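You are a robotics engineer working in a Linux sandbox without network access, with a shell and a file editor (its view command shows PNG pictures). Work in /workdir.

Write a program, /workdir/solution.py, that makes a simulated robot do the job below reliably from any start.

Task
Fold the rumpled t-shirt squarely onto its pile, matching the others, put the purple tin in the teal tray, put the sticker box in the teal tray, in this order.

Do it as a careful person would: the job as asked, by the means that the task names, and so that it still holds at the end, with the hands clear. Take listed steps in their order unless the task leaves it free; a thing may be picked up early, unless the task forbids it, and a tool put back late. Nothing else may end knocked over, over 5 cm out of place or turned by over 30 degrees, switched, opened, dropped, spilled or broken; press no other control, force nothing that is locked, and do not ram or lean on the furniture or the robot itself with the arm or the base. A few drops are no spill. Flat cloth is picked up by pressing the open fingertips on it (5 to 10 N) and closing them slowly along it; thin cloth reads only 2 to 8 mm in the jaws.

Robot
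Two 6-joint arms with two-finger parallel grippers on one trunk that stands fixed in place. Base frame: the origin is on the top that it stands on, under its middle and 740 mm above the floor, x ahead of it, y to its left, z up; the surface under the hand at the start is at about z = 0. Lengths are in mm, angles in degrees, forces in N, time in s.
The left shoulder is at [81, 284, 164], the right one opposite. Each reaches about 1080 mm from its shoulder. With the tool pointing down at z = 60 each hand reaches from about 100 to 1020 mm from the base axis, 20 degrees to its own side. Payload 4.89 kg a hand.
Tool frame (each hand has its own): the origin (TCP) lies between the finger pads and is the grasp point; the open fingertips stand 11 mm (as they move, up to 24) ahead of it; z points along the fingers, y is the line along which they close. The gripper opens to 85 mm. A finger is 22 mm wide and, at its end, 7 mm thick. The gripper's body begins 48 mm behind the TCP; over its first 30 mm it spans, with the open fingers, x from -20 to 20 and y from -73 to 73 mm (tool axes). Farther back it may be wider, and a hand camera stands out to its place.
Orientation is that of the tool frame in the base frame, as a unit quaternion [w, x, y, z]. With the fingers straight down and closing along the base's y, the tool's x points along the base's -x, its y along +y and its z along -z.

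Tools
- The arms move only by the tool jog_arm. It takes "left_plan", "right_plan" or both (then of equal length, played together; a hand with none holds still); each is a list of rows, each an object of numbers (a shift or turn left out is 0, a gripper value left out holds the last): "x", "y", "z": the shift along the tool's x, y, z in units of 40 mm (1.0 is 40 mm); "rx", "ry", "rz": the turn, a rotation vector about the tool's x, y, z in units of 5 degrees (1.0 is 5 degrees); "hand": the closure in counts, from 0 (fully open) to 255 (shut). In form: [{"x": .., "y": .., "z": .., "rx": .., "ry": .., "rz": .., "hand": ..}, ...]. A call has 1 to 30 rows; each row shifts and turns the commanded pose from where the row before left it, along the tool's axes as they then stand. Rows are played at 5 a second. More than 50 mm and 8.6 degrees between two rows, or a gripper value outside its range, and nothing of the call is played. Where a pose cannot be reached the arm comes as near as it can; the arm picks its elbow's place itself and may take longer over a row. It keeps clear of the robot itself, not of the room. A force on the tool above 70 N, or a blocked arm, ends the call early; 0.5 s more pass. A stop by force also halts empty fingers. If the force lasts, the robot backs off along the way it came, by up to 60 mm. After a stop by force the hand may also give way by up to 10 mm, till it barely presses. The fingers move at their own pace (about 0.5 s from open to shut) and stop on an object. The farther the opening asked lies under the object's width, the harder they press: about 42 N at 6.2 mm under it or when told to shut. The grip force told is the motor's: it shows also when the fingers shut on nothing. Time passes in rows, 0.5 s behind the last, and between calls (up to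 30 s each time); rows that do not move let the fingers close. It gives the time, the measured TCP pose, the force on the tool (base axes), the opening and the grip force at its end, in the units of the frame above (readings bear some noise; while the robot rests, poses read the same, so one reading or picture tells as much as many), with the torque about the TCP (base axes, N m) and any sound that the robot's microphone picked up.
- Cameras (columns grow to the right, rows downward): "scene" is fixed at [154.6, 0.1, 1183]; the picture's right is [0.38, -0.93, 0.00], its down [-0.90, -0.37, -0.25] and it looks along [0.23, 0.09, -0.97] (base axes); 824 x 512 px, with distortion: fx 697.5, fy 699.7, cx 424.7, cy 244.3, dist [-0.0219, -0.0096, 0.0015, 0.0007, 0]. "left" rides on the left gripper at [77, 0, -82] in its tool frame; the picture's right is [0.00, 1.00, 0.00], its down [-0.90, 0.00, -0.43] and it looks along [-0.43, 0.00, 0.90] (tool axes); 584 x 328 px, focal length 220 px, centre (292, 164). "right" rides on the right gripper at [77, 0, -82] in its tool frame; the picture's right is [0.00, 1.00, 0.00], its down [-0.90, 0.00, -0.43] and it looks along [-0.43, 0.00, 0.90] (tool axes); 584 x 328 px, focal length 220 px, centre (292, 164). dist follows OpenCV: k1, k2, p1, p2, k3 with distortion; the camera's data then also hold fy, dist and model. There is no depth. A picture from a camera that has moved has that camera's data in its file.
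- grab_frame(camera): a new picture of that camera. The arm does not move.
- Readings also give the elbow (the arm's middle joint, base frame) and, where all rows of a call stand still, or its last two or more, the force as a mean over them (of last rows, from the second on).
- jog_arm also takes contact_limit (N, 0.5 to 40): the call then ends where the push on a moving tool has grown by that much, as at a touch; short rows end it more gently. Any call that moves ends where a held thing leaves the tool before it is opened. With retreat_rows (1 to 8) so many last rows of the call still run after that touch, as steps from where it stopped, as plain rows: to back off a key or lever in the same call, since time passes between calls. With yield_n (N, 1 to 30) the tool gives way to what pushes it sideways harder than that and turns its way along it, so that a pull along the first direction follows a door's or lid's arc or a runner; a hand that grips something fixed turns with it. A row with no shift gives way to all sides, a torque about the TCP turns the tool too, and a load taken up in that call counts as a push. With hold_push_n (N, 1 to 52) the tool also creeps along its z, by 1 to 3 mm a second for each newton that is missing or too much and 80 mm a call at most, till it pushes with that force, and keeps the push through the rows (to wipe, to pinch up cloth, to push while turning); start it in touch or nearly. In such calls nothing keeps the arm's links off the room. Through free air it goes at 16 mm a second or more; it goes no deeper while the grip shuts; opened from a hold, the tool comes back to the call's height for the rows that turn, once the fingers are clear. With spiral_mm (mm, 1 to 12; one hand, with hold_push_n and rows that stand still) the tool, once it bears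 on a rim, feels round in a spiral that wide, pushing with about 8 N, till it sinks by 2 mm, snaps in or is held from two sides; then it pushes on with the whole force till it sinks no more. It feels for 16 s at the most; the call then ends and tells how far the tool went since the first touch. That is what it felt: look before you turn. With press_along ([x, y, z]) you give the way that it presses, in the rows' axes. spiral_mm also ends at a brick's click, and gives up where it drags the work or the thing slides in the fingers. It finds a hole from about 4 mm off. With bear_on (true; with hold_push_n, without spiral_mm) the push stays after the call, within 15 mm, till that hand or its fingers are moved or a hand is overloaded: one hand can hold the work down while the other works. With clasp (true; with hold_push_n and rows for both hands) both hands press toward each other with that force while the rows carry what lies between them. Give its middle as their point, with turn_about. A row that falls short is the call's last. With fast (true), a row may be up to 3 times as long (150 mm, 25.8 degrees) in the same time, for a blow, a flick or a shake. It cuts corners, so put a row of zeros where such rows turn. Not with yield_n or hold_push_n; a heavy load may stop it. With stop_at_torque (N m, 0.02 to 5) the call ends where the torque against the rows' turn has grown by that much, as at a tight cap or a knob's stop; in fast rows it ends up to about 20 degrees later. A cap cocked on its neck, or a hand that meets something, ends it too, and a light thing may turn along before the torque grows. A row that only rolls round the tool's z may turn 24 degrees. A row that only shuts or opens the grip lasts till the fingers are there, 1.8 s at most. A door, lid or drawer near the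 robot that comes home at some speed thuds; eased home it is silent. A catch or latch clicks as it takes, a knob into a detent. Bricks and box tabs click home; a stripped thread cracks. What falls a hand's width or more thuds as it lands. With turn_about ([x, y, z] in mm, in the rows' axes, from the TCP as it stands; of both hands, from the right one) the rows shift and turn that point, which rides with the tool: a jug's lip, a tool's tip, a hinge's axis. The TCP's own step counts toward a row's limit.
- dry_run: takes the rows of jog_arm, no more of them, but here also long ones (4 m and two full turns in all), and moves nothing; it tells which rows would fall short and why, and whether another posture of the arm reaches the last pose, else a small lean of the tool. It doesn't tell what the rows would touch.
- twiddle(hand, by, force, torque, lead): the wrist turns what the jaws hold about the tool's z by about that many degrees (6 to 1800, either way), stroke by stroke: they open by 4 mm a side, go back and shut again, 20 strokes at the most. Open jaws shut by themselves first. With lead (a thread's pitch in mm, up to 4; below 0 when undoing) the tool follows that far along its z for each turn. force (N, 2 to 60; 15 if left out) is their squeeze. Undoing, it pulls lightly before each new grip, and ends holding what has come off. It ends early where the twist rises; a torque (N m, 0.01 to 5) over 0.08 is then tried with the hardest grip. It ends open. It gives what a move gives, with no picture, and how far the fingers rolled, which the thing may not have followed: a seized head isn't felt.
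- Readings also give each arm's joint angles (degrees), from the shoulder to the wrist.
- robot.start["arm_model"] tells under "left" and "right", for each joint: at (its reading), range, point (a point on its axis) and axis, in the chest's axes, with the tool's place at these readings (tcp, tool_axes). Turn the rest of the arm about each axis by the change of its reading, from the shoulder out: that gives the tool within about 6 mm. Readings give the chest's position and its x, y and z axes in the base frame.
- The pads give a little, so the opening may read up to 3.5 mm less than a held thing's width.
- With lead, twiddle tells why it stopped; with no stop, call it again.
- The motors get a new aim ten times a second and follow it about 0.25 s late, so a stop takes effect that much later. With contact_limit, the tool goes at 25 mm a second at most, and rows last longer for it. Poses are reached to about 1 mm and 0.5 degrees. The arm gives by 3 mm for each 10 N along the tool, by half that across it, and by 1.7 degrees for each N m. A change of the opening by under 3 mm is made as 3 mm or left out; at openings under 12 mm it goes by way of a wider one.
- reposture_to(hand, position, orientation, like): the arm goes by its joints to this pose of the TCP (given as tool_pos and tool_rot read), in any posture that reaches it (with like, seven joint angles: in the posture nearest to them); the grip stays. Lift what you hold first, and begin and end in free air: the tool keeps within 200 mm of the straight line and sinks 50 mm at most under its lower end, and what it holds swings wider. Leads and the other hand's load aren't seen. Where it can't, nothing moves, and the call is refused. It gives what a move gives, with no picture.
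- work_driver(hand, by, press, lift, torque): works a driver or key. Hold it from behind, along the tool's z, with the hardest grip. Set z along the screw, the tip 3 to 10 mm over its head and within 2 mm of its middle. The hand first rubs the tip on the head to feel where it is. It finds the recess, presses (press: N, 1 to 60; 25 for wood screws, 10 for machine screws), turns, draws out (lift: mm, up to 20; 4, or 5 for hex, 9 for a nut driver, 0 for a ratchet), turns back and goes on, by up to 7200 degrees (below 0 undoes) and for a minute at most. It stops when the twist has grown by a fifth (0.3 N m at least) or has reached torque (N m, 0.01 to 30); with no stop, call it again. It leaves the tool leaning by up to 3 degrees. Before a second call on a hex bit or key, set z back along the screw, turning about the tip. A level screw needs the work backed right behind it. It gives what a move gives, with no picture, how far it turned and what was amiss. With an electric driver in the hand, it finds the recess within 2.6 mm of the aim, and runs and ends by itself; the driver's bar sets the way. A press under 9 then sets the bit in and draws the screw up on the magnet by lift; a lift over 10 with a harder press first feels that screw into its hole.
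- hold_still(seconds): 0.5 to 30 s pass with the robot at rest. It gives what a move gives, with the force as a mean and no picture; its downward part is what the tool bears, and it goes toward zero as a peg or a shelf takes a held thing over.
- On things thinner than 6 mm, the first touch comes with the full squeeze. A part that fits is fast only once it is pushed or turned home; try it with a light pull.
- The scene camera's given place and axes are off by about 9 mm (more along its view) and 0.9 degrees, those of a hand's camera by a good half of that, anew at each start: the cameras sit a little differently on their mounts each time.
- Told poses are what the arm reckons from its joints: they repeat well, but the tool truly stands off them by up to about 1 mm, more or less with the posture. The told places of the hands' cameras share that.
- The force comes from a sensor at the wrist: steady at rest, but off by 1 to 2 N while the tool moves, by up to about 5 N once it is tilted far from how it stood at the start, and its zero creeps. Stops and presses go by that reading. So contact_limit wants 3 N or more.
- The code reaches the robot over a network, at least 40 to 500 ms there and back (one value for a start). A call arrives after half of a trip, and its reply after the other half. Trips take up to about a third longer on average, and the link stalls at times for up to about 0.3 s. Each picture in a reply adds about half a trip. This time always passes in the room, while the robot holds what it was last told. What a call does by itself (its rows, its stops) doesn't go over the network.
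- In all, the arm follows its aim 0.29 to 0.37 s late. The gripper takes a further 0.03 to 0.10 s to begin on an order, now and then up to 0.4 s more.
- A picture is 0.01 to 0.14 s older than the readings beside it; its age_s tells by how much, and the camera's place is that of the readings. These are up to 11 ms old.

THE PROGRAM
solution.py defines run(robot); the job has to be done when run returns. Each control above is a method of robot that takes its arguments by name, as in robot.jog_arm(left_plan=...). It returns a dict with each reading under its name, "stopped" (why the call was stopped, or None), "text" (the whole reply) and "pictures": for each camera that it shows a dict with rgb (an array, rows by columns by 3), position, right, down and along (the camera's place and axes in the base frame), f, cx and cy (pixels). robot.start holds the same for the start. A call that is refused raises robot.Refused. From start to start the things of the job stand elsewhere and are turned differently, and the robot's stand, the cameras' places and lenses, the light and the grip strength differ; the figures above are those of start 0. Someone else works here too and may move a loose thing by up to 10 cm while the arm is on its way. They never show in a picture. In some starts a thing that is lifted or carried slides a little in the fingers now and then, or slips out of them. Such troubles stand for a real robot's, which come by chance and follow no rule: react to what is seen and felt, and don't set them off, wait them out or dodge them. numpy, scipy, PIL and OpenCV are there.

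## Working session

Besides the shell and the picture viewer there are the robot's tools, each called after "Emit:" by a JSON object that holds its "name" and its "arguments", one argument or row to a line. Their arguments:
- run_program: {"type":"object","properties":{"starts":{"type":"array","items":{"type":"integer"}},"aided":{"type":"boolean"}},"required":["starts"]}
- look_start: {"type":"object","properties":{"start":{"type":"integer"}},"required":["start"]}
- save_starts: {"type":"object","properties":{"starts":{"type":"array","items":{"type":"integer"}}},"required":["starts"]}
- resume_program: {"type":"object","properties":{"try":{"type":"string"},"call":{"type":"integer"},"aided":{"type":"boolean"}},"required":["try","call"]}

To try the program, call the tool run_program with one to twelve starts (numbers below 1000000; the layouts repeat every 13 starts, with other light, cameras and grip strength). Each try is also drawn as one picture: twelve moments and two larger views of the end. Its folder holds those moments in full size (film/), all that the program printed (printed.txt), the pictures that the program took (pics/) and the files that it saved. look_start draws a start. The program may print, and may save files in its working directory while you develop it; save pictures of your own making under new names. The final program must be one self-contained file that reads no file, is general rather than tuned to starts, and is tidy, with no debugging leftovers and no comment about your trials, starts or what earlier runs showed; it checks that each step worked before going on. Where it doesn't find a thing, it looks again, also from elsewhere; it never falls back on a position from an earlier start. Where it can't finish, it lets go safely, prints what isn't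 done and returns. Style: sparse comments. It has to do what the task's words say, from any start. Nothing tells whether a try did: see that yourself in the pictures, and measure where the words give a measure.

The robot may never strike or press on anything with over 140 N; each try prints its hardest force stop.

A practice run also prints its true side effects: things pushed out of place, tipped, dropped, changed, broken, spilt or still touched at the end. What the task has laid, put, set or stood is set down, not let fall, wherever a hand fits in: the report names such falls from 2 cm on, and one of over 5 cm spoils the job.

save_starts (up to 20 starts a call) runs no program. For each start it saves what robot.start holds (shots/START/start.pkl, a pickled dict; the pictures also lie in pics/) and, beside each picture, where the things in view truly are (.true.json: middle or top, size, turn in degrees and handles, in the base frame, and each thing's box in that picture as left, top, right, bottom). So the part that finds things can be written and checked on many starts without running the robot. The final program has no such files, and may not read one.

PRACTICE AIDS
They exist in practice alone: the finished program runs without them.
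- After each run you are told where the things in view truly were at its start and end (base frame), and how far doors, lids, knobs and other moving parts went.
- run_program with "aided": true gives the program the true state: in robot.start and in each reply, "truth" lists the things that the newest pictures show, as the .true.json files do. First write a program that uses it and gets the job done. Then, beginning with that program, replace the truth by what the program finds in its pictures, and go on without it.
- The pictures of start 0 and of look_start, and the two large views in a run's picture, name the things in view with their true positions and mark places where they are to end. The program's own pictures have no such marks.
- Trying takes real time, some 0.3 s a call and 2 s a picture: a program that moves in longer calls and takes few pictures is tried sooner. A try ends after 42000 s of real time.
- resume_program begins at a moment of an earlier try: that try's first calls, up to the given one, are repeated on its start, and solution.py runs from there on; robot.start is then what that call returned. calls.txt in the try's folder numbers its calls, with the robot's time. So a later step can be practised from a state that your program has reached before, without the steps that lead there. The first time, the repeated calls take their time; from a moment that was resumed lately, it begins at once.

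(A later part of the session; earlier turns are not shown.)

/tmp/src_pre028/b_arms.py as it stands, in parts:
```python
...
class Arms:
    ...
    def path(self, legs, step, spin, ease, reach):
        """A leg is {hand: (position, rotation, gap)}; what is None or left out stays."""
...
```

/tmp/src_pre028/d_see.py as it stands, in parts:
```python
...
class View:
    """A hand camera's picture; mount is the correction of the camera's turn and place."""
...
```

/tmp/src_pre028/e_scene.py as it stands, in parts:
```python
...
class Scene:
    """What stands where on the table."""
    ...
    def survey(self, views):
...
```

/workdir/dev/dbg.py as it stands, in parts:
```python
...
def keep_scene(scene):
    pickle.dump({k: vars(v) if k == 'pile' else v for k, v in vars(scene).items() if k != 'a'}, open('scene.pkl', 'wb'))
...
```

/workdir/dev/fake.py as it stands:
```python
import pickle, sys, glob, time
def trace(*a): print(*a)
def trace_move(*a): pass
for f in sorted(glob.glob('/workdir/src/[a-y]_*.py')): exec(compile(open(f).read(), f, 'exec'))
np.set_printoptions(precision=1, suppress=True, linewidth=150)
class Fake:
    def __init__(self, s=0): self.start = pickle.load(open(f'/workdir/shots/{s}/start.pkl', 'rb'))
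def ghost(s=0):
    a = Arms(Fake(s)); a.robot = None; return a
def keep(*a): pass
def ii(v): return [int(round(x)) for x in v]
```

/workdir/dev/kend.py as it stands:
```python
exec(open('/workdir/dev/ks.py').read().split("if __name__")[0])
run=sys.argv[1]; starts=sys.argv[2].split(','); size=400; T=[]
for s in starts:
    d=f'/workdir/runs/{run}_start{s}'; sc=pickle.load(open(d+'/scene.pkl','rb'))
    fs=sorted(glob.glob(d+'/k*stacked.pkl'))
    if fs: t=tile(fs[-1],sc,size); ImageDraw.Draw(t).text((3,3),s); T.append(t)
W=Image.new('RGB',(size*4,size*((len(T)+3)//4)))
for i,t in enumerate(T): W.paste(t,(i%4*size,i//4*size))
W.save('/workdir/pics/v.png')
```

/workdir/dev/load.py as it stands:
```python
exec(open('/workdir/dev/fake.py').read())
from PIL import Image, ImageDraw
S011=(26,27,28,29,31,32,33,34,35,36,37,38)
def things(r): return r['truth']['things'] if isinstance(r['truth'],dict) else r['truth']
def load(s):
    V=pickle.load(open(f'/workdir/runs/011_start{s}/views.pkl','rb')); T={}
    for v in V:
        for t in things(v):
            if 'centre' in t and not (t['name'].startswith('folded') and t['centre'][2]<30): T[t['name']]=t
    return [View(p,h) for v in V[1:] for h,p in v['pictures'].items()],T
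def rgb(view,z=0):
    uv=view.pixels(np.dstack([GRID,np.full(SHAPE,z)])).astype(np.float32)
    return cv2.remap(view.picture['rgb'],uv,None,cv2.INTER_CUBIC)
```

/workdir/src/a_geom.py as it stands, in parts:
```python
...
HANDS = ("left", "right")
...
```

Emit:
{"name": "run_program", "arguments": {
  "starts": [142,143,144,145,146,147,148,149,150,151,152,153]
}}

```text
start 142: the program ran to its end; ended at 592 s after 372 calls; force stops 0; side effects: none; picture: runs/028_start142/film.png
truly, at the start (base frame, mm): orange t-shirt middle [518.0, 59.0, 32.0], its own corners (two of the hem, then the upper outer ends) [[439.0, 55.0, 1.0], [511.0, 64.0, 1.0], [567.0, -39.0, 1.0], [463.0, 136.0, 1.0]], the middle of its top edge [602.0, 37.0, 5.0], 20% lying open; purple tin middle [582.0, -223.0, 9.0], turned 88.0 degrees; tee tray top [453.0, -322.0, 4.0], turned 89.0 degrees; sticker box middle [552.0, -348.0, 10.0], turned 90.0 degrees; teal tray middle [453.0, -322.0, 11.0], turned 89.0 degrees; folded orange t-shirt middle [236.0, -240.0, 43.0], turned 86.0 degrees; folded orange t-shirt middle [237.0, -228.0, 22.0], turned 84.0 degrees
truly, at the end (base frame, mm): orange t-shirt middle [252.0, -240.0, 67.0], its own corners (two of the hem, then the upper outer ends) [[168.0, -286.0, 60.0], [178.0, -209.0, 56.0], [193.0, -297.0, 74.0], [217.0, -199.0, 64.0]], the middle of its top edge [132.0, -221.0, 55.0], 27% lying open; purple tin middle [453.0, -276.0, 13.0], turned 88.0 degrees; tee tray top [453.0, -322.0, 4.0], turned 89.0 degrees; sticker box middle [451.0, -358.0, 14.0], turned 88.0 degrees; teal tray middle [453.0, -322.0, 11.0], turned 89.0 degrees; folded orange t-shirt middle [236.0, -240.0, 43.0], turned 86.0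 degrees; folded orange t-shirt middle [238.0, -228.0, 22.0], turned 84.0 degrees; shirt board middle [237.0, -235.0, 6.0], turned 85.0 degrees

start 143: the program ran to its end; ended at 510 s after 293 calls; force stops 0; side effects: none; picture: runs/028_start143/film.png
truly, at the start (base frame, mm): orange t-shirt middle [518.0, 59.0, 32.0], its own corners (two of the hem, then the upper outer ends) [[439.0, 55.0, 1.0], [511.0, 64.0, 1.0], [567.0, -39.0, 1.0], [463.0, 136.0, 1.0]], the middle of its top edge [602.0, 37.0, 5.0], 20% lying open; purple tin middle [596.0, -245.0, 9.0], turned 76.0 degrees; tee tray top [482.0, -266.0, 4.0], turned 88.0 degrees; sticker box middle [592.0, -350.0, 10.0], turned 119.0 degrees; teal tray middle [482.0, -266.0, 11.0], turned 88.0 degrees; folded orange t-shirt middle [259.0, -294.0, 43.0], turned 96.0 degrees; folded orange t-shirt middle [257.0, -289.0, 22.0], turned 93.0 degrees; shirt board middle [260.0, -289.0, 6.0], turned 95.0 degrees; shirt basket middle [378.0, 538.0, 45.0], turned 180.0 degrees
truly, at the end (base frame, mm): orange t-shirt middle [280.0, -294.0, 69.0], its own corners (two of the hem, then the upper outer ends) [[196.0, -357.0, 61.0], [192.0, -263.0, 55.0], [231.0, -260.0, 71.0], [246.0, -342.0, 71.0]], the middle of its top edge [166.0, -311.0, 55.0], 27% lying open; purple tin middle [485.0, -220.0, 13.0], turned 78.0 degrees; tee tray top [482.0, -266.0, 4.0], turned 88.0 degrees; sticker box middle [483.0, -303.0, 14.0], turned 92.0 degrees; teal tray middle [482.0, -266.0, 11.0], turned 88.0 degrees; folded orange t-shirt middle [259.0, -294.0, 43.0], turned 96.0 degrees; folded orange t-shirt middle [257.0, -289.0, 22.0], turned 93.0 degrees; shirt board middle [260.0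, -289.0, 6.0], turned 95.0 degrees

start 144: the program ran to its end; ended at 540 s after 298 calls; force stops 0; side effects: none; picture: runs/028_start144/film.png
truly, at the start (base frame, mm): orange t-shirt middle [512.0, 41.0, 32.0], its own corners (two of the hem, then the upper outer ends) [[591.0, 45.0, 1.0], [519.0, 36.0, 1.0], [463.0, 139.0, 1.0], [567.0, -36.0, 1.0]], the middle of its top edge [428.0, 63.0, 5.0], 20% lying open; purple tin middle [583.0, -261.0, 9.0], turned 79.0 degrees; tee tray top [482.0, -303.0, 4.0], turned 90.0 degrees; sticker box middle [574.0, -354.0, 10.0], turned 89.0 degrees; teal tray middle [482.0, -303.0, 11.0], turned 90.0 degrees; folded orange t-shirt middle [264.0, -269.0, 43.0], turned 81.0 degrees; folded orange t-shirt middle [267.0, -256.0, 22.0], turned 78.0 degrees; shirt basket middle [328.0, 511.0, 45.0], turned -174.0 degrees
truly, at the end (base frame, mm): orange t-shirt middle [289.0, -278.0, 68.0], its own corners (two of the hem, then the upper outer ends) [[195.0, -318.0, 55.0], [232.0, -218.0, 59.0], [261.0, -331.0, 73.0], [255.0, -230.0, 72.0]], the middle of its top edge [165.0, -261.0, 55.0], 27% lying open; purple tin middle [484.0, -261.0, 13.0], turned 124.0 degrees; tee tray top [482.0, -303.0, 4.0], turned 90.0 degrees; sticker box middle [484.0, -339.0, 14.0], turned 90.0 degrees; teal tray middle [482.0, -303.0, 11.0], turned 90.0 degrees; folded orange t-shirt middle [264.0, -269.0, 43.0], turned 81.0 degrees; folded orange t-shirt middle [267.0, -256.0, 22.0], turned 78.0 degrees; shirt board middle [266.0, -264.0, 6.0], turned 79.0 degrees

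start 145: the program ran to its end; ended at 851 s after 466 calls; force stops 0; side effects: none; picture: runs/028_start145/film.png
truly, at the start (base frame, mm): orange t-shirt middle [518.0, 109.0, 32.0], its own corners (two of the hem, then the upper outer ends) [[439.0, 105.0, 1.0], [511.0, 114.0, 1.0], [567.0, 11.0, 1.0], [463.0, 186.0, 1.0]], the middle of its top edge [602.0, 87.0, 5.0], 20% lying open; purple tin middle [590.0, -181.0, 9.0], turned 72.0 degrees; tee tray top [480.0, -260.0, 4.0], turned 90.0 degrees; sticker box middle [581.0, -296.0, 10.0], turned 102.0 degrees; teal tray middle [480.0, -260.0, 11.0], turned 90.0 degrees; shirt basket middle [356.0, 553.0, 45.0], turned -169.0 degrees; folded orange t-shirt middle [270.0, -281.0, 43.0], turned 96.0 degrees; folded orange t-shirt middle [268.0, -276.0, 22.0], turned 93.0 degrees; shirt board middle [271.0, -276.0, 6.0], turned 95.0 degrees
truly, at the end (base frame, mm): orange t-shirt middle [287.0, -277.0, 68.0], its own corners (two of the hem, then the upper outer ends) [[193.0, -333.0, 62.0], [206.0, -244.0, 63.0], [225.0, -311.0, 69.0], [245.0, -294.0, 59.0]], the middle of its top edge [166.0, -298.0, 55.0], 28% lying open; purple tin middle [481.0, -218.0, 13.0], turned 72.0 degrees; tee tray top [480.0, -260.0, 4.0], turned 90.0 degrees; sticker box middle [480.0, -298.0, 14.0], turned 90.0 degrees; teal tray middle [480.0, -260.0, 11.0], turned 90.0 degrees; folded orange t-shirt middle [270.0, -281.0, 43.0], turned 96.0 degrees; folded orange t-shirt middle [268.0, -276.0, 22.0], turned 93.0 degrees; shirt board middle [271.0, -276.0, 6.0], turned 95.0 degrees

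start 146: the program ran to its end; ended at 415 s after 291 calls; force stops 0; side effects: none; picture: runs/028_start146/film.png
truly, at the start (base frame, mm): orange t-shirt middle [512.0, 41.0, 32.0], its own corners (two of the hem, then the upper outer ends) [[591.0, 45.0, 1.0], [519.0, 36.0, 1.0], [463.0, 139.0, 1.0], [567.0, -36.0, 1.0]], the middle of its top edge [428.0, 63.0, 5.0], 20% lying open; purple tin middle [598.0, -255.0, 9.0], turned 102.0 degrees; tee tray top [483.0, -280.0, 4.0], turned 89.0 degrees; sticker box middle [587.0, -357.0, 10.0], turned 95.0 degrees; teal tray middle [483.0, -280.0, 11.0], turned 89.0 degrees; shirt basket middle [329.0, 488.0, 45.0], turned -179.0 degrees; folded orange t-shirt middle [264.0, -226.0, 43.0], turned 86.0 degrees; folded orange t-shirt middle [266.0, -214.0, 22.0], turned 84.0 degrees; shirt board middle [265.0, -221.0, 6.0], turned 85.0 degrees
truly, at the end (base frame, mm): orange t-shirt middle [277.0, -225.0, 69.0], its own corners (two of the hem, then the upper outer ends) [[182.0, -289.0, 55.0], [210.0, -186.0, 59.0], [239.0, -156.0, 75.0], [241.0, -264.0, 72.0]], the middle of its top edge [161.0, -231.0, 55.0], 28% lying open; purple tin middle [482.0, -234.0, 13.0], turned 102.0 degrees; tee tray top [483.0, -280.0, 4.0], turned 89.0 degrees; sticker box middle [481.0, -316.0, 14.0], turned 89.0 degrees; teal tray middle [483.0, -280.0, 11.0], turned 89.0 degrees; folded orange t-shirt middle [264.0, -226.0, 43.0], turned 86.0 degrees; folded orange t-shirt middle [266.0, -214.0, 22.0], turned 84.0 degrees; shirt board middle [265.0, -221.0, 6.0], turned 85.0 degrees

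start 147: the program ran to its end; ended at 460 s after 299 calls; force stops 0; side effects: none; picture: runs/028_start147/film.png
truly, at the start (base frame, mm): orange t-shirt middle [518.0, 59.0, 32.0], its own corners (two of the hem, then the upper outer ends) [[439.0, 55.0, 1.0], [511.0, 64.0, 1.0], [567.0, -39.0, 1.0], [463.0, 136.0, 1.0]], the middle of its top edge [602.0, 37.0, 5.0], 20% lying open; purple tin middle [606.0, -232.0, 9.0], turned 83.0 degrees; tee tray top [480.0, -310.0, 4.0], turned 90.0 degrees; sticker box middle [573.0, -350.0, 10.0], turned 90.0 degrees; teal tray middle [480.0, -310.0, 11.0], turned 90.0 degrees; folded orange t-shirt middle [267.0, -251.0, 43.0], turned 96.0 degrees; folded orange t-shirt middle [265.0, -246.0, 22.0], turned 93.0 degrees; shirt board middle [268.0, -245.0, 6.0], turned 95.0 degrees; shirt basket middle [386.0, 534.0, 45.0], turned -179.0 degrees
truly, at the end (base frame, mm): orange t-shirt middle [285.0, -246.0, 67.0], its own corners (two of the hem, then the upper outer ends) [[200.0, -303.0, 63.0], [223.0, -189.0, 72.0], [236.0, -299.0, 68.0], [250.0, -215.0, 72.0]], the middle of its top edge [167.0, -264.0, 55.0], 28% lying open; purple tin middle [479.0, -266.0, 13.0], turned 82.0 degrees; tee tray top [480.0, -310.0, 4.0], turned 90.0 degrees; sticker box middle [480.0, -348.0, 14.0], turned 90.0 degrees; teal tray middle [480.0, -310.0, 11.0], turned 90.0 degrees; folded orange t-shirt middle [267.0, -250.0, 43.0], turned 96.0 degrees; folded orange t-shirt middle [265.0, -246.0, 22.0], turned 93.0 degrees; shirt board middle [268.0, -245.0, 6.0], turned 95.0 degrees

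start 148: the program ran to its end; ended at 2227 s after 1166 calls; force stops 0; side effects: none; picture: runs/028_start148/film.png
truly, at the start (base frame, mm): orange t-shirt middle [518.0, 59.0, 32.0], its own corners (two of the hem, then the upper outer ends) [[439.0, 55.0, 1.0], [511.0, 64.0, 1.0], [567.0, -39.0, 1.0], [463.0, 136.0, 1.0]], the middle of its top edge [602.0, 37.0, 5.0], 20% lying open; purple tin middle [610.0, -241.0, 9.0], turned 86.0 degrees; tee tray top [474.0, -305.0, 4.0], turned 90.0 degrees; sticker box middle [587.0, -339.0, 10.0], turned 89.0 degrees; teal tray middle [474.0, -305.0, 11.0], turned 90.0 degrees; folded orange t-shirt middle [260.0, -241.0, 43.0], turned 86.0 degrees; folded orange t-shirt middle [262.0, -229.0, 22.0], turned 83.0 degrees; shirt board middle [261.0, -236.0, 6.0], turned 85.0 degrees
truly, at the end (base frame, mm): orange t-shirt middle [447.0, 63.0, 10.0], its own corners (two of the hem, then the upper outer ends) [[243.0, 104.0, 2.0], [229.0, 6.0, 2.0], [582.0, -5.0, 17.0], [541.0, 124.0, 1.0]], the middle of its top edge [637.0, 23.0, 9.0], 69% lying open; purple tin middle [610.0, -241.0, 9.0], turned 86.0 degrees; tee tray top [474.0, -305.0, 4.0], turned 90.0 degrees; sticker box middle [587.0, -339.0, 10.0], turned 89.0 degrees; folded orange t-shirt middle [260.0, -241.0, 43.0], turned 86.0 degrees; folded orange t-shirt middle [262.0, -229.0, 22.0], turned 83.0 degrees; shirt board middle [261.0, -236.0, 6.0], turned 85.0 degrees; shirt basket middle [327.0, 500.0, 45.0], turned -168.0 degrees; teal tray middle [474.0, -305.0, 11.0], turned 90.0 degrees
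Not done: fold the t-shirt onto its pile; put the purple tin in the teal tray; put the sticker box in the teal tray (the shirt would not lie flat).

start 149: the program ran to its end; ended at 2398 s after 1300 calls; force stops 0; side effects: none; picture: runs/028_start149/film.png
truly, at the start (base frame, mm): orange t-shirt middle [518.0, -141.0, 32.0], its own corners (two of the hem, then the upper outer ends) [[439.0, -145.0, 1.0], [511.0, -136.0, 1.0], [567.0, -239.0, 1.0], [463.0, -64.0, 1.0]], the middle of its top edge [602.0, -163.0, 5.0], 20% lying open; purple tin middle [580.0, -444.0, 9.0], turned 102.0 degrees; tee tray top [480.0, -510.0, 4.0], turned 90.0 degrees; sticker box middle [604.0, -543.0, 10.0], turned 78.0 degrees; teal tray middle [480.0, -510.0, 11.0], turned 90.0 degrees; folded orange t-shirt middle [282.0, -557.0, 43.0], turned 92.0 degrees; folded orange t-shirt middle [282.0, -550.0, 22.0], turned 90.0 degrees; shirt board middle [283.0, -552.0, 6.0], turned 91.0 degrees; shirt basket middle [333.0, 297.0, 45.0], turned 169.0 degrees
truly, at the end (base frame, mm): orange t-shirt middle [302.0, -558.0, 69.0], its own corners (two of the hem, then the upper outer ends) [[219.0, -599.0, 70.0], [234.0, -533.0, 70.0], [240.0, -585.0, 69.0], [243.0, -520.0, 74.0]], the middle of its top edge [192.0, -587.0, 57.0], 27% lying open; purple tin middle [480.0, -466.0, 13.0], turned 147.0 degrees; tee tray top [480.0, -510.0, 4.0], turned 90.0 degrees; sticker box middle [481.0, -547.0, 14.0], turned 90.0 degrees; teal tray middle [480.0, -510.0, 11.0], turned 90.0 degrees; folded orange t-shirt middle [282.0, -557.0, 43.0], turned 92.0 degrees; folded orange t-shirt middle [282.0, -550.0, 22.0], turned 90.0 degrees; shirt board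 middle [283.0, -552.0, 6.0], turned 91.0 degrees; shirt basket middle [333.0, 297.0, 45.0], turned 169.0 degrees
Not done: the t-shirt lies on its pile, but not squarely.

start 150: the program ran to its end; ended at 379 s after 263 calls; force stops 0; side effects: none; picture: runs/028_start150/film.png
truly, at the start (base frame, mm): orange t-shirt middle [512.0, -159.0, 32.0], its own corners (two of the hem, then the upper outer ends) [[591.0, -154.0, 1.0], [519.0, -163.0, 1.0], [463.0, -61.0, 1.0], [567.0, -236.0, 1.0]], the middle of its top edge [428.0, -137.0, 5.0], 20% lying open; purple tin middle [607.0, -438.0, 9.0], turned 81.0 degrees; tee tray top [476.0, -519.0, 4.0], turned 93.0 degrees; sticker box middle [576.0, -555.0, 10.0], turned 90.0 degrees; teal tray middle [476.0, -519.0, 11.0], turned 93.0 degrees; folded orange t-shirt middle [258.0, -566.0, 43.0], turned 84.0 degrees; folded orange t-shirt middle [260.0, -553.0, 22.0], turned 81.0 degrees; shirt board middle [260.0, -562.0, 6.0], turned 83.0 degrees; shirt basket middle [379.0, 293.0, 45.0], turned 178.0 degrees
truly, at the end (base frame, mm): orange t-shirt middle [275.0, -573.0, 68.0], its own corners (two of the hem, then the upper outer ends) [[194.0, -626.0, 62.0], [199.0, -532.0, 59.0], [254.0, -524.0, 67.0], [237.0, -617.0, 75.0]], the middle of its top edge [159.0, -546.0, 55.0], 29% lying open; purple tin middle [476.0, -476.0, 13.0], turned 82.0 degrees; tee tray top [476.0, -519.0, 4.0], turned 93.0 degrees; sticker box middle [480.0, -557.0, 14.0], turned 93.0 degrees; teal tray middle [476.0, -519.0, 11.0], turned 93.0 degrees; folded orange t-shirt middle [258.0, -566.0, 43.0], turned 84.0 degrees; folded orange t-shirt middle [260.0, -553.0, 22.0], turned 81.0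 degrees; shirt board middle [260.0, -562.0, 6.0], turned 83.0 degrees; shirt basket middle [379.0, 293.0, 45.0], turned 178.0 degrees

start 151: the program ran to its end; ended at 868 s after 594 calls; force stops 0; side effects: none; picture: runs/028_start151/film.png
truly, at the start (base frame, mm): orange t-shirt middle [512.0, 91.0, 32.0], its own corners (two of the hem, then the upper outer ends) [[591.0, 95.0, 1.0], [519.0, 86.0, 1.0], [463.0, 189.0, 1.0], [567.0, 14.0, 1.0]], the middle of its top edge [428.0, 113.0, 5.0], 20% lying open; purple tin middle [576.0, -217.0, 9.0], turned 86.0 degrees; tee tray top [480.0, -260.0, 4.0], turned 90.0 degrees; sticker box middle [574.0, -305.0, 10.0], turned 83.0 degrees; teal tray middle [480.0, -260.0, 11.0], turned 90.0 degrees; shirt basket middle [314.0, 567.0, 45.0], turned -172.0 degrees; folded orange t-shirt middle [275.0, -311.0, 43.0], turned 96.0 degrees
truly, at the end (base frame, mm): orange t-shirt middle [288.0, -310.0, 69.0], its own corners (two of the hem, then the upper outer ends) [[212.0, -391.0, 61.0], [215.0, -277.0, 61.0], [238.0, -262.0, 66.0], [265.0, -340.0, 68.0]], the middle of its top edge [168.0, -325.0, 55.0], 27% lying open; purple tin middle [480.0, -215.0, 13.0], turned 146.0 degrees; tee tray top [480.0, -260.0, 4.0], turned 90.0 degrees; sticker box middle [481.0, -296.0, 14.0], turned 88.0 degrees; teal tray middle [480.0, -260.0, 11.0], turned 90.0 degrees; folded orange t-shirt middle [275.0, -311.0, 43.0], turned 96.0 degrees; folded orange t-shirt middle [273.0, -307.0, 22.0], turned 94.0 degrees; shirt board middle [276.0, -306.0, 6.0], turned 95.0 degrees

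start 152: the program ran to its end; ended at 537 s after 293 calls; force stops 0; side effects: none; picture: runs/028_start152/film.png
truly, at the start (base frame, mm): orange t-shirt middle [518.0, 109.0, 32.0], its own corners (two of the hem, then the upper outer ends) [[439.0, 105.0, 1.0], [511.0, 114.0, 1.0], [567.0, 11.0, 1.0], [463.0, 186.0, 1.0]], the middle of its top edge [602.0, 87.0, 5.0], 20% lying open; purple tin middle [602.0, -181.0, 9.0], turned 94.0 degrees; tee tray top [478.0, -168.0, 4.0], turned 88.0 degrees; sticker box middle [597.0, -303.0, 10.0], turned 96.0 degrees; teal tray middle [478.0, -168.0, 11.0], turned 88.0 degrees; folded orange t-shirt middle [247.0, -180.0, 43.0], turned 73.0 degrees; shirt basket middle [377.0, 538.0, 45.0], turned 177.0 degrees; folded orange t-shirt middle [252.0, -174.0, 22.0], turned 70.0 degrees; shirt board middle [250.0, -176.0, 6.0], turned 71.0 degrees
truly, at the end (base frame, mm): orange t-shirt middle [261.0, -187.0, 68.0], its own corners (two of the hem, then the upper outer ends) [[167.0, -199.0, 62.0], [216.0, -111.0, 65.0], [242.0, -173.0, 58.0], [197.0, -207.0, 70.0]], the middle of its top edge [155.0, -139.0, 55.0], 27% lying open; purple tin middle [478.0, -122.0, 13.0], turned 95.0 degrees; tee tray top [478.0, -168.0, 4.0], turned 88.0 degrees; sticker box middle [476.0, -204.0, 14.0], turned 89.0 degrees; teal tray middle [478.0, -168.0, 11.0], turned 88.0 degrees; folded orange t-shirt middle [247.0, -180.0, 43.0], turned 73.0 degrees; folded orange t-shirt middle [252.0, -174.0, 22.0], turned 70.0 degrees; shirt board middle [250.0, -176.0, 6.0], turned 71.0 degrees

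start 153: the program ran to its end; ended at 458 s after 297 calls; force stops 0; side effects: none; picture: runs/028_start153/film.png
truly, at the start (base frame, mm): orange t-shirt middle [518.0, 59.0, 32.0], its own corners (two of the hem, then the upper outer ends) [[439.0, 55.0, 1.0], [511.0, 64.0, 1.0], [567.0, -39.0, 1.0], [463.0, 136.0, 1.0]], the middle of its top edge [602.0, 37.0, 5.0], 20% lying open; purple tin middle [585.0, -228.0, 9.0], turned 91.0 degrees; tee tray top [473.0, -309.0, 4.0], turned 88.0 degrees; sticker box middle [597.0, -340.0, 10.0], turned 106.0 degrees; teal tray middle [473.0, -309.0, 11.0], turned 88.0 degrees; folded orange t-shirt middle [266.0, -281.0, 43.0], turned 92.0 degrees; folded orange t-shirt middle [266.0, -273.0, 22.0], turned 90.0 degrees; shirt board middle [267.0, -276.0, 6.0], turned 91.0 degrees; shirt basket middle [349.0, 489.0, 45.0], turned -164.0 degrees
truly, at the end (base frame, mm): orange t-shirt middle [289.0, -279.0, 72.0], its own corners (two of the hem, then the upper outer ends) [[198.0, -344.0, 59.0], [222.0, -251.0, 58.0], [235.0, -300.0, 77.0], [263.0, -290.0, 66.0]], the middle of its top edge [177.0, -287.0, 55.0], 26% lying open; purple tin middle [477.0, -267.0, 13.0], turned 91.0 degrees; tee tray top [474.0, -309.0, 4.0], turned 88.0 degrees; sticker box middle [474.0, -346.0, 14.0], turned 90.0 degrees; teal tray middle [474.0, -309.0, 11.0], turned 88.0 degrees; folded orange t-shirt middle [266.0, -281.0, 43.0], turned 93.0 degrees; folded orange t-shirt middle [266.0, -273.0, 22.0], turned 90.0 degrees; shirt board middle [267.0, -276.0, 6.0], turned 91.0 degrees
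```

```bash
cd /workdir && md5sum solution.py dev/final_028.py && for s in 142 148 149; do echo $s; ls runs/028_start$s; ls runs/028_start$s/pics | wc -l; done; ls runs/028_start148/pics | head -30; cat dev/ks.py
```

```text
85fa630c6235080f78b4c21f52617177  solution.py
85fa630c6235080f78b4c21f52617177  dev/final_028.py
142
calls.txt
film
film.png
pics
printed.txt
solution.py
124
148
calls.txt
film
film.png
pics
printed.txt
solution.py
254
149
calls.txt
film
film.png
pics
printed.txt
solution.py
326
000_left.json
000_left.png
000_right.json
000_right.png
000_scene.json
000_scene.png
003_left.json
003_left.png
004_right.json
004_right.png
008_left.json
008_left.png
009_right.json
009_right.png
012_left.json
012_left.png
013_right.json
013_right.png
017_left.json
017_left.png
018_right.json
018_right.png
024_right.json
024_right.png
027_right.json
027_right.png
031_left.json
031_left.png
032_right.json
032_right.png
exec(open('/workdir/dev/load.py').read())
def views_of(f): return [View(*v) for v in pickle.load(open(f,'rb'))]
def blend(V,z=0):
    num=0; den=0
    for v in V:
        w=v.top(z).seen*np.exp(-np.linalg.norm(GRID-v.frame()[0][:2],axis=2)/25)
        num=num+rgb(v,z)*w[...,None]; den=den+w
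    return (num/np.maximum(den,1e-30)[...,None]).astype(np.uint8)
def tile(f,sc,size):
    V=views_of(f)
    if 'stacked' in f or 'pile' in f:
        im=Image.fromarray(blend(V,65)); c=sc['pile']['centre']; half=100
        P=Rect(**sc['pile']); ImageDraw.Draw(im).polygon([tuple(((CORNER-P.at(a*P.length/2,b*P.width/2))/CELL)[::-1]) for a,b in ((1,1),(1,-1),(-1,-1),(-1,1))],outline='cyan')
    else: im=Image.fromarray(blend(V)); c=vec(430,sc['middle']); half=165
    r,k=((CORNER-c)/CELL).astype(int)
    return im.crop((k-half,r-half,k+half,r+half)).resize((size,size),Image.LANCZOS)
if __name__=='__main__':
    run=sys.argv[1]; starts=sys.argv[2].split(','); size=int(sys.argv[3]) if len(sys.argv)>3 else 200
    sl=slice(*[int(x) if x else None for x in sys.argv[4].split(':')]) if len(sys.argv)>4 else slice(None)
    per=1800//size; rows=[]
    for s in starts:
        d=f'/workdir/runs/{run}_start{s}'
        sc=pickle.load(open(d+'/scene.pkl','rb'))
        fs=[f for f in sorted(glob.glob(d+'/k*.pkl')) if f.endswith(('shirt.pkl','stacked.pkl'))][sl]
        T=[]
        for f in fs:
            t=tile(f,sc,size); ImageDraw.Draw(t).text((3,3),f'{s} {f.split("/")[-1][1:3]}'); T.append(t)
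        rows+=[T[i:i+per] for i in range(0,len(T),per)]
    if len(sys.argv)>5:
        T=sum(rows,[]); rows=[T[i:i+per] for i in range(0,len(T),per)]
    W=Image.new('RGB',(size*max(map(len,rows)),size*len(rows)))
    for i,row in enumerate(rows):
        for j,t in enumerate(row): W.paste(t,(j*size,i*size))
    W.save('/workdir/pics/v.png')
```

View /workdir/runs/028_start148/film.png

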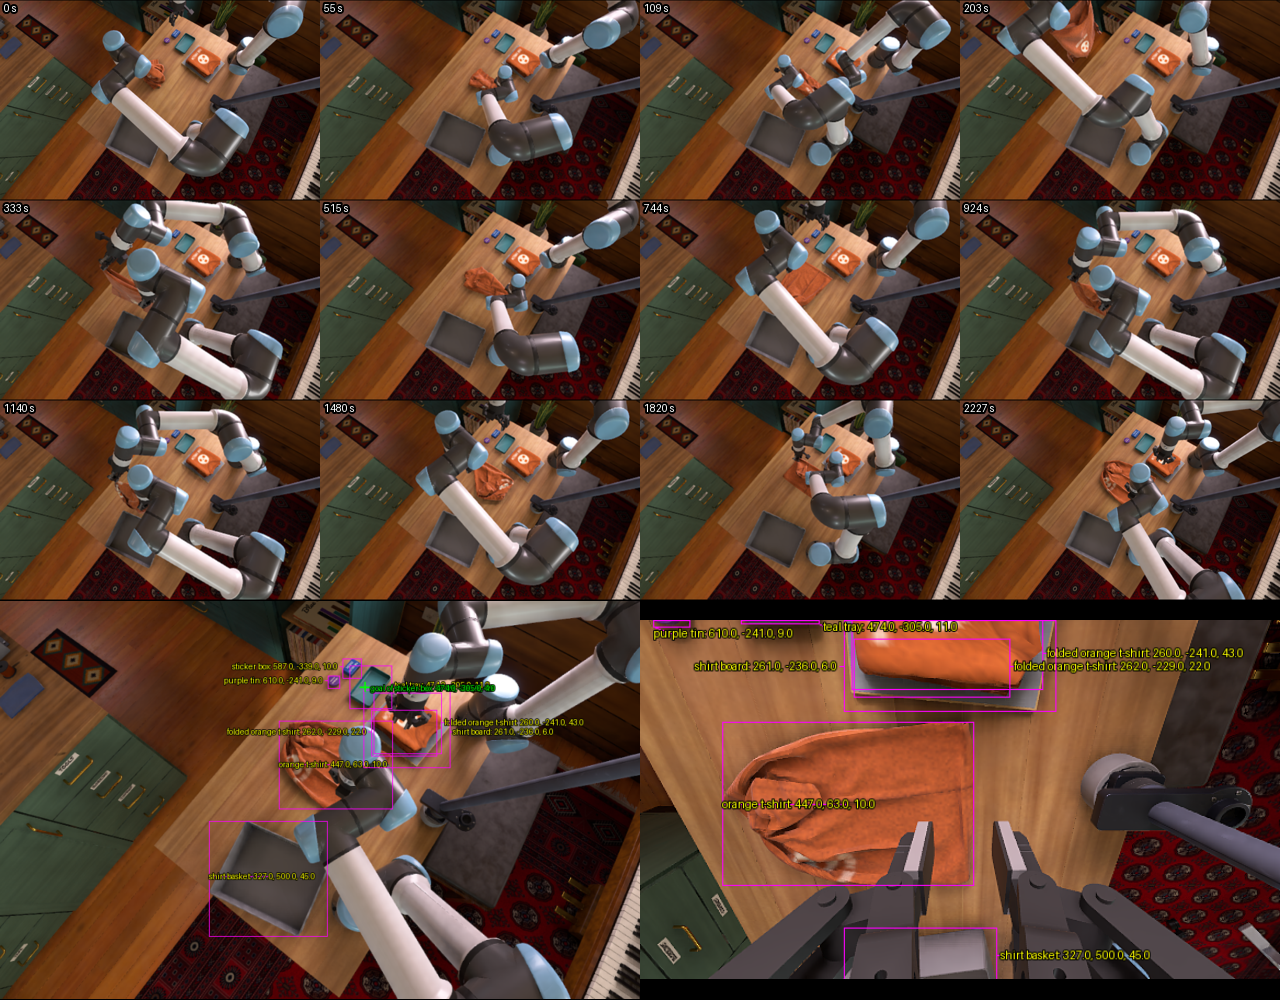

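```bash
cd /workdir && cat dev/load.py; cat runs/028_start148/pics/003_left.json; head -40 runs/028_start148/calls.txt; ls runs/028_start148/pics/*.png | xargs -n1 basename | tr '\n' ' '
```

```text
exec(open('/workdir/dev/fake.py').read())
from PIL import Image, ImageDraw
S011=(26,27,28,29,31,32,33,34,35,36,37,38)
def things(r): return r['truth']['things'] if isinstance(r['truth'],dict) else r['truth']
def load(s):
    V=pickle.load(open(f'/workdir/runs/011_start{s}/views.pkl','rb')); T={}
    for v in V:
        for t in things(v):
            if 'centre' in t and not (t['name'].startswith('folded') and t['centre'][2]<30): T[t['name']]=t
    return [View(p,h) for v in V[1:] for h,p in v['pictures'].items()],T
def rgb(view,z=0):
    uv=view.pixels(np.dstack([GRID,np.full(SHAPE,z)])).astype(np.float32)
    return cv2.remap(view.picture['rgb'],uv,None,cv2.INTER_CUBIC)
{"position": [518.6, 173.3, 511.0], "right": [-1.0, -0.0006, -0.0032], "down": [-0.002, 0.9032, 0.4291], "along": [0.0025, 0.4291, -0.9032], "f": 220.3, "cx": 292.0, "cy": 164.0, "age_s": 0.037}1 0.2 s dry_run
2 3.8 s jog_arm
3 3.9 s grab_frame
4 4.2 s grab_frame
5 4.5 s dry_run
6 7.9 s jog_arm
7 8.1 s grab_frame
8 8.4 s grab_frame
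9 8.7 s dry_run
10 10.7 s jog_arm
11 10.9 s grab_frame
12 11.1 s grab_frame
13 11.4 s dry_run
14 14.8 s jog_arm
15 15.0 s grab_frame
16 15.3 s grab_frame
17 21.4 s dry_run
18 24.6 s jog_arm
19 28.1 s jog_arm
20 28.4 s grab_frame
21 28.7 s dry_run
22 30.4 s jog_arm
23 30.6 s grab_frame
24 31.5 s dry_run
25 35.1 s jog_arm
26 35.3 s grab_frame
27 35.5 s grab_frame
28 36.6 s dry_run
29 36.9 s dry_run
30 40.0 s jog_arm
31 43.4 s jog_arm
32 44.7 s jog_arm
33 46.9 s jog_arm
34 49.1 s jog_arm
35 50.5 s jog_arm
36 53.6 s jog_arm
37 54.8 s jog_arm
38 55.9 s jog_arm
39 56.2 s dry_run
40 57.2 s jog_arm
000_left.png 000_right.png 000_scene.png 003_left.png 004_right.png 008_left.png 009_right.png 012_left.png 013_right.png 017_left.png 018_right.png 024_right.png 027_right.png 031_left.png 032_right.png 052_left.png 053_right.png 075_left.png 076_right.png 1007_left.png 1008_right.png 1028_left.png 1029_right.png 1049_left.png 104_left.png 1050_right.png 105_right.png 1069_left.png 1070_right.png 1091_left.png 1092_right.png 1111_left.png 1112_right.png 1134_left.png 1135_right.png 1155_left.png 1156_right.png 1175_left.png 1176_right.png 1196_left.png 1197_right.png 1217_left.png 1218_right.png 128_left.png 129_right.png 153_left.png 154_right.png 181_left.png 182_right.png 204_left.png 205_right.png 225_left.png 226_right.png 248_left.png 249_right.png 261_left.png 264_left.png 267_left.png 274_left.png 275_right.png 287_right.png 294_left.png 295_right.png 299_left.png 300_right.png 318_left.png 319_right.png 337_left.png 338_right.png 355_left.png 356_right.png 389_left.png 390_right.png 413_left.png 414_right.png 436_left.png 437_right.png 458_left.png 459_right.png 480_left.png 481_right.png 500_left.png 501_right.png 521_left.png 522_right.png 542_left.png 543_right.png 566_left.png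 567_right.png 588_left.png 589_right.png 609_left.png 610_right.png 630_left.png 631_right.png 651_left.png 652_right.png 677_left.png 678_right.png 699_left.png 700_right.png 723_left.png 724_right.png 742_left.png 743_right.png 760_left.png 761_right.png 786_left.png 787_right.png 810_left.png 811_right.png 833_left.png 834_right.png 857_left.png 858_right.png 879_left.png 880_right.png 899_left.png 901_right.png 921_left.png 922_right.png 942_left.png 943_right.png 962_left.png 963_right.png 985_left.png 986_right.png 
```

```bash
cd /workdir && cat dev/fake.py; cat > dev/conv.py <<'E'
"""final-build run -> scene.pkl and kNNN pkl files"""
exec(open('/workdir/dev/load.py').read())
import json, re
def pic(f):
    p=json.load(open(f[:-4]+'.json')); p['rgb']=np.array(Image.open(f).convert('RGB')); return p
run=sys.argv[1]
for s in sys.argv[2].split(','):
    d=f'/workdir/runs/{run}_start{s}'
    fs=sorted(glob.glob(d+'/pics/*.png'),key=lambda f:int(os.path.basename(f).split('_')[0]))
    fs=[f for f in fs if not os.path.basename(f).startswith('000')]
    P=[(int(os.path.basename(f).split('_')[0]),os.path.basename(f).split('_')[1][:-4],pic(f)) for f in fs]
    sc=Scene.__new__(Scene)
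    class A: pass
    sc.a=A(); sc.mounts=dict.fromkeys(HANDS,np.zeros(6))
    V=[View(p,h) for n,h,p in P[:8]]
    sc.look_at_pile=lambda c:[View(p,h,sc.mounts[h]) for n,h,p in P[8:10]]
    os.chdir(d); KEPT[0]=0
    for f in glob.glob(d+'/k*.pkl'): os.remove(f)
    keep=lambda *a: None
    ok=sc.survey(V); del sc.look_at_pile
    keep_scene(sc)
    i=10; k=0; piles=0
    def save(tag,idx):
        global k; k+=1
        pickle.dump([(P[j][2],P[j][1],sc.mounts[P[j][1]]) for j in idx],open(f'{d}/k{k:02d}_{P[idx[0]][0]}_{tag}.pkl','wb'))
    while i<len(P):
        n,h,p=P[i]; z=p['position'][2]
        if h=='left' and abs(z-522)<25 and i+1<len(P) and P[i+1][1]=='right' and P[i+1][0]-n<3:
            save('shirt',[i,i+1]); i+=2; piles=0
        elif h=='right' and i+1<len(P) and P[i+1][1]=='right' and p['along'][0]<-0.02 and abs(z-P[i+1][2]['position'][2])<8 and 420<z<470 and abs(abs(p['position'][1]-P[i+1][2]['position'][1])-140)<15:
            save('stacked' if piles else 'pile',[i,i+1]); i+=2; piles+=1
        else: i+=1
    print(s,ok,k,round(sc.middle),[os.path.basename(f)[1:-4] for f in sorted(glob.glob(d+'/k*.pkl')) if 'shirt' not in f])
E
python3 - <<'E'
import json
for n in ('024_right','027_right','031_left'):
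    print(json.load(open(f'/workdir/runs/028_start148/pics/{n}.json')))
E
```

```text
import pickle, sys, glob, time
def trace(*a): print(*a)
def trace_move(*a): pass
for f in sorted(glob.glob('/workdir/src/[a-y]_*.py')): exec(compile(open(f).read(), f, 'exec'))
np.set_printoptions(precision=1, suppress=True, linewidth=150)
class Fake:
    def __init__(self, s=0): self.start = pickle.load(open(f'/workdir/shots/{s}/start.pkl', 'rb'))
def ghost(s=0):
    a = Arms(Fake(s)); a.robot = None; return a
def keep(*a): pass
def ii(v): return [int(round(x)) for x in v]
{'position': [378.8, -310.3, 448.0], 'right': [-0.0005, 1.0, 0.0011], 'down': [0.9968, 0.0005, -0.0803], 'along': [-0.0803, 0.001, -0.9968], 'f': 220.3, 'cx': 292.0, 'cy': 164.0, 'age_s': 0.034}
{'position': [379.0, -170.8, 448.5], 'right': [-0.0008, 1.0, 0.0004], 'down': [0.9968, 0.0009, -0.0805], 'along': [-0.0805, 0.0003, -0.9968], 'f': 220.3, 'cx': 292.0, 'cy': 164.0, 'age_s': 0.013}
{'position': [449.0, 277.5, 520.6], 'right': [1.0, -0.0024, 0.0037], 'down': [-0.0037, -0.9026, 0.4304], 'along': [0.0023, -0.4304, -0.9026], 'f': 220.3, 'cx': 292.0, 'cy': 164.0, 'age_s': 0.014}
```

```bash
cd /workdir && sed -i 's/os.chdir(d); KEPT\[0\]=0/os.chdir(d)/; s/    keep_scene(sc)/    pickle.dump({k: vars(v) if k == "pile" else v for k, v in vars(sc).items() if k != "a"}, open("scene.pkl", "wb"))/; s/^import json, re/import json, re, os/' dev/conv.py && sed -i "s/    keep=lambda \*a: None\n//" dev/conv.py && time python3 dev/conv.py 028 142,143,144,145,146,147,148,149,150,151,152,153 && python3 dev/kend.py 028 142,143,144,145,146,147,149,150,151,152,153
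```

```text
142 True 12 54 ['11_242_pile', '12_266_stacked']
143 True 11 38 ['10_228_pile', '11_252_stacked']
144 True 10 46 ['09_204_pile', '10_228_stacked']
145 True 19 56 ['18_409_pile', '19_432_stacked']
146 True 10 70 ['09_192_pile', '10_216_stacked']
147 True 10 38 ['09_199_pile', '10_224_stacked']
148 True 55 56 []
149 True 61 -129 ['60_1267_pile', '61_1289_stacked']
150 True 10 -115 ['09_191_pile', '10_216_stacked']
151 True 21 46 ['20_417_pile', '21_440_stacked']
152 True 11 136 ['10_228_pile', '11_253_stacked']
153 True 11 10 ['10_228_pile', '11_252_stacked']
real	1m26.315s
user	1m37.646s
sys	0m2.886s
```

View /workdir/pics/v.png

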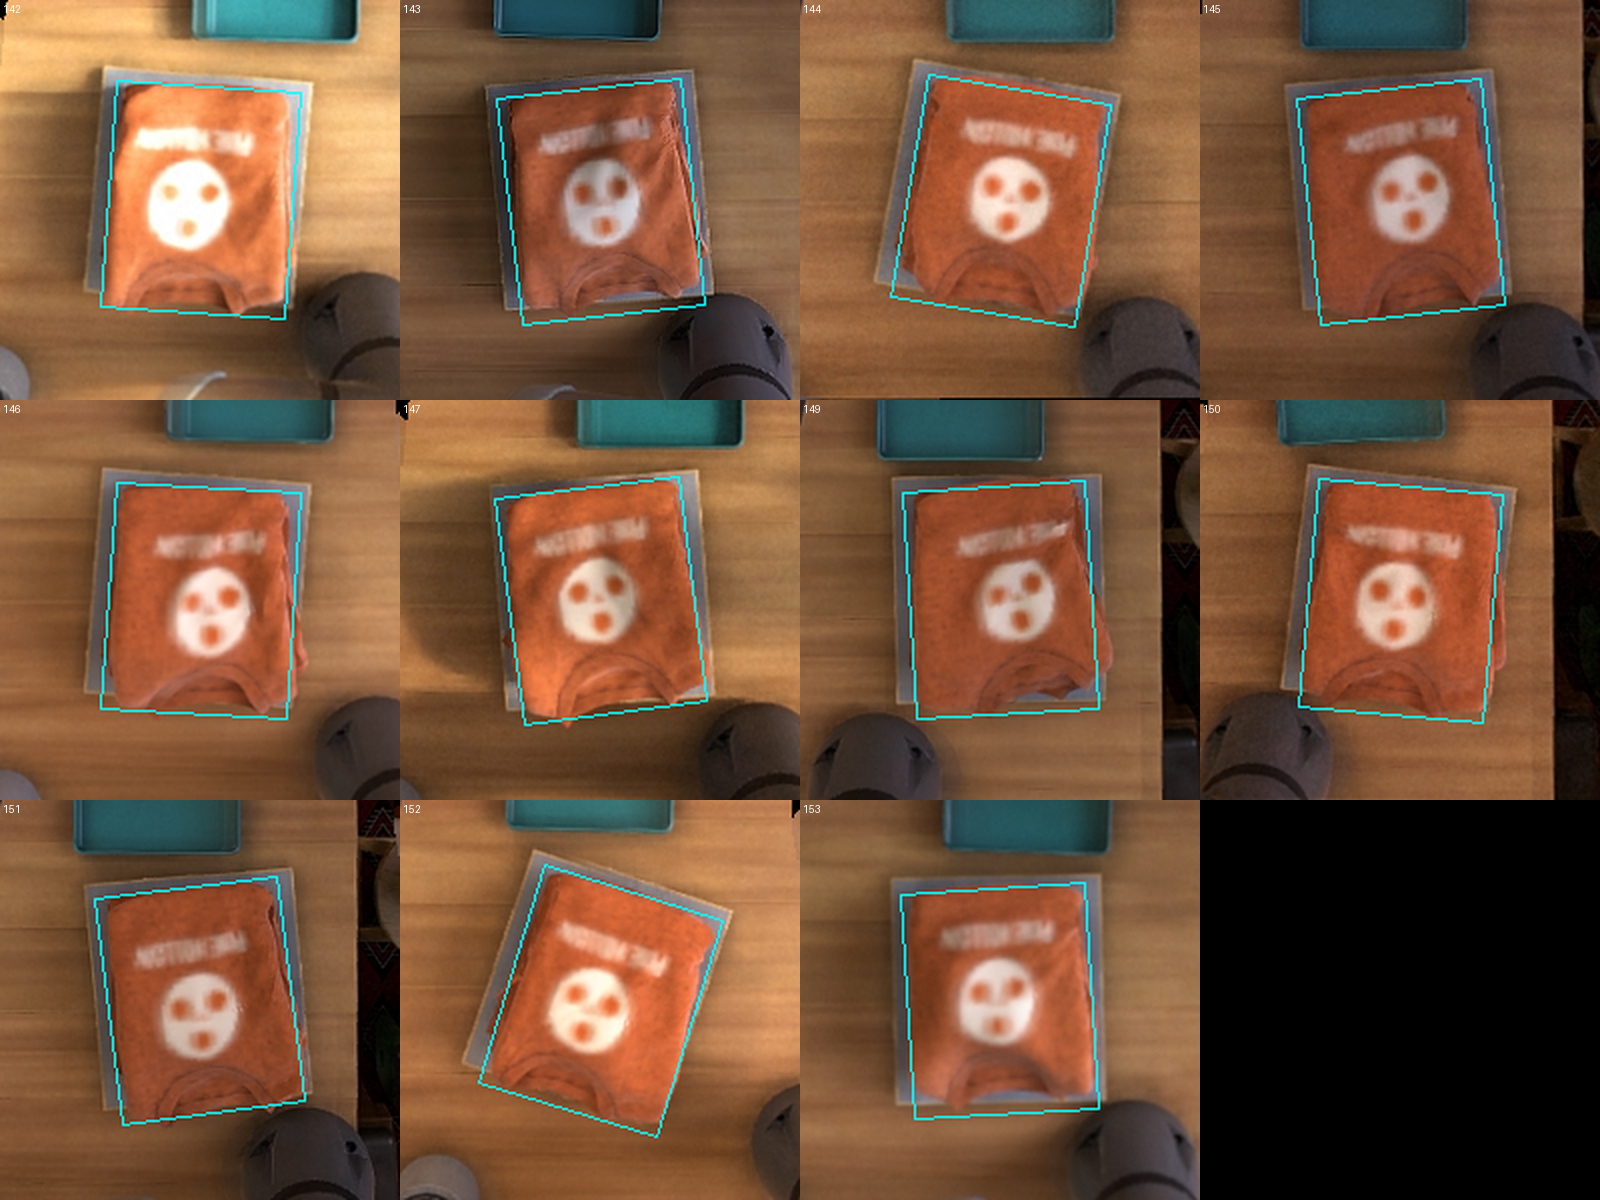

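```bash
cd /workdir && python3 dev/ks.py 028 148 200 && cp pics/v.png pics/v148.png && python3 dev/ks.py 028 149 200 && cp pics/v.png pics/v149.png
```

```text
(no output)
```

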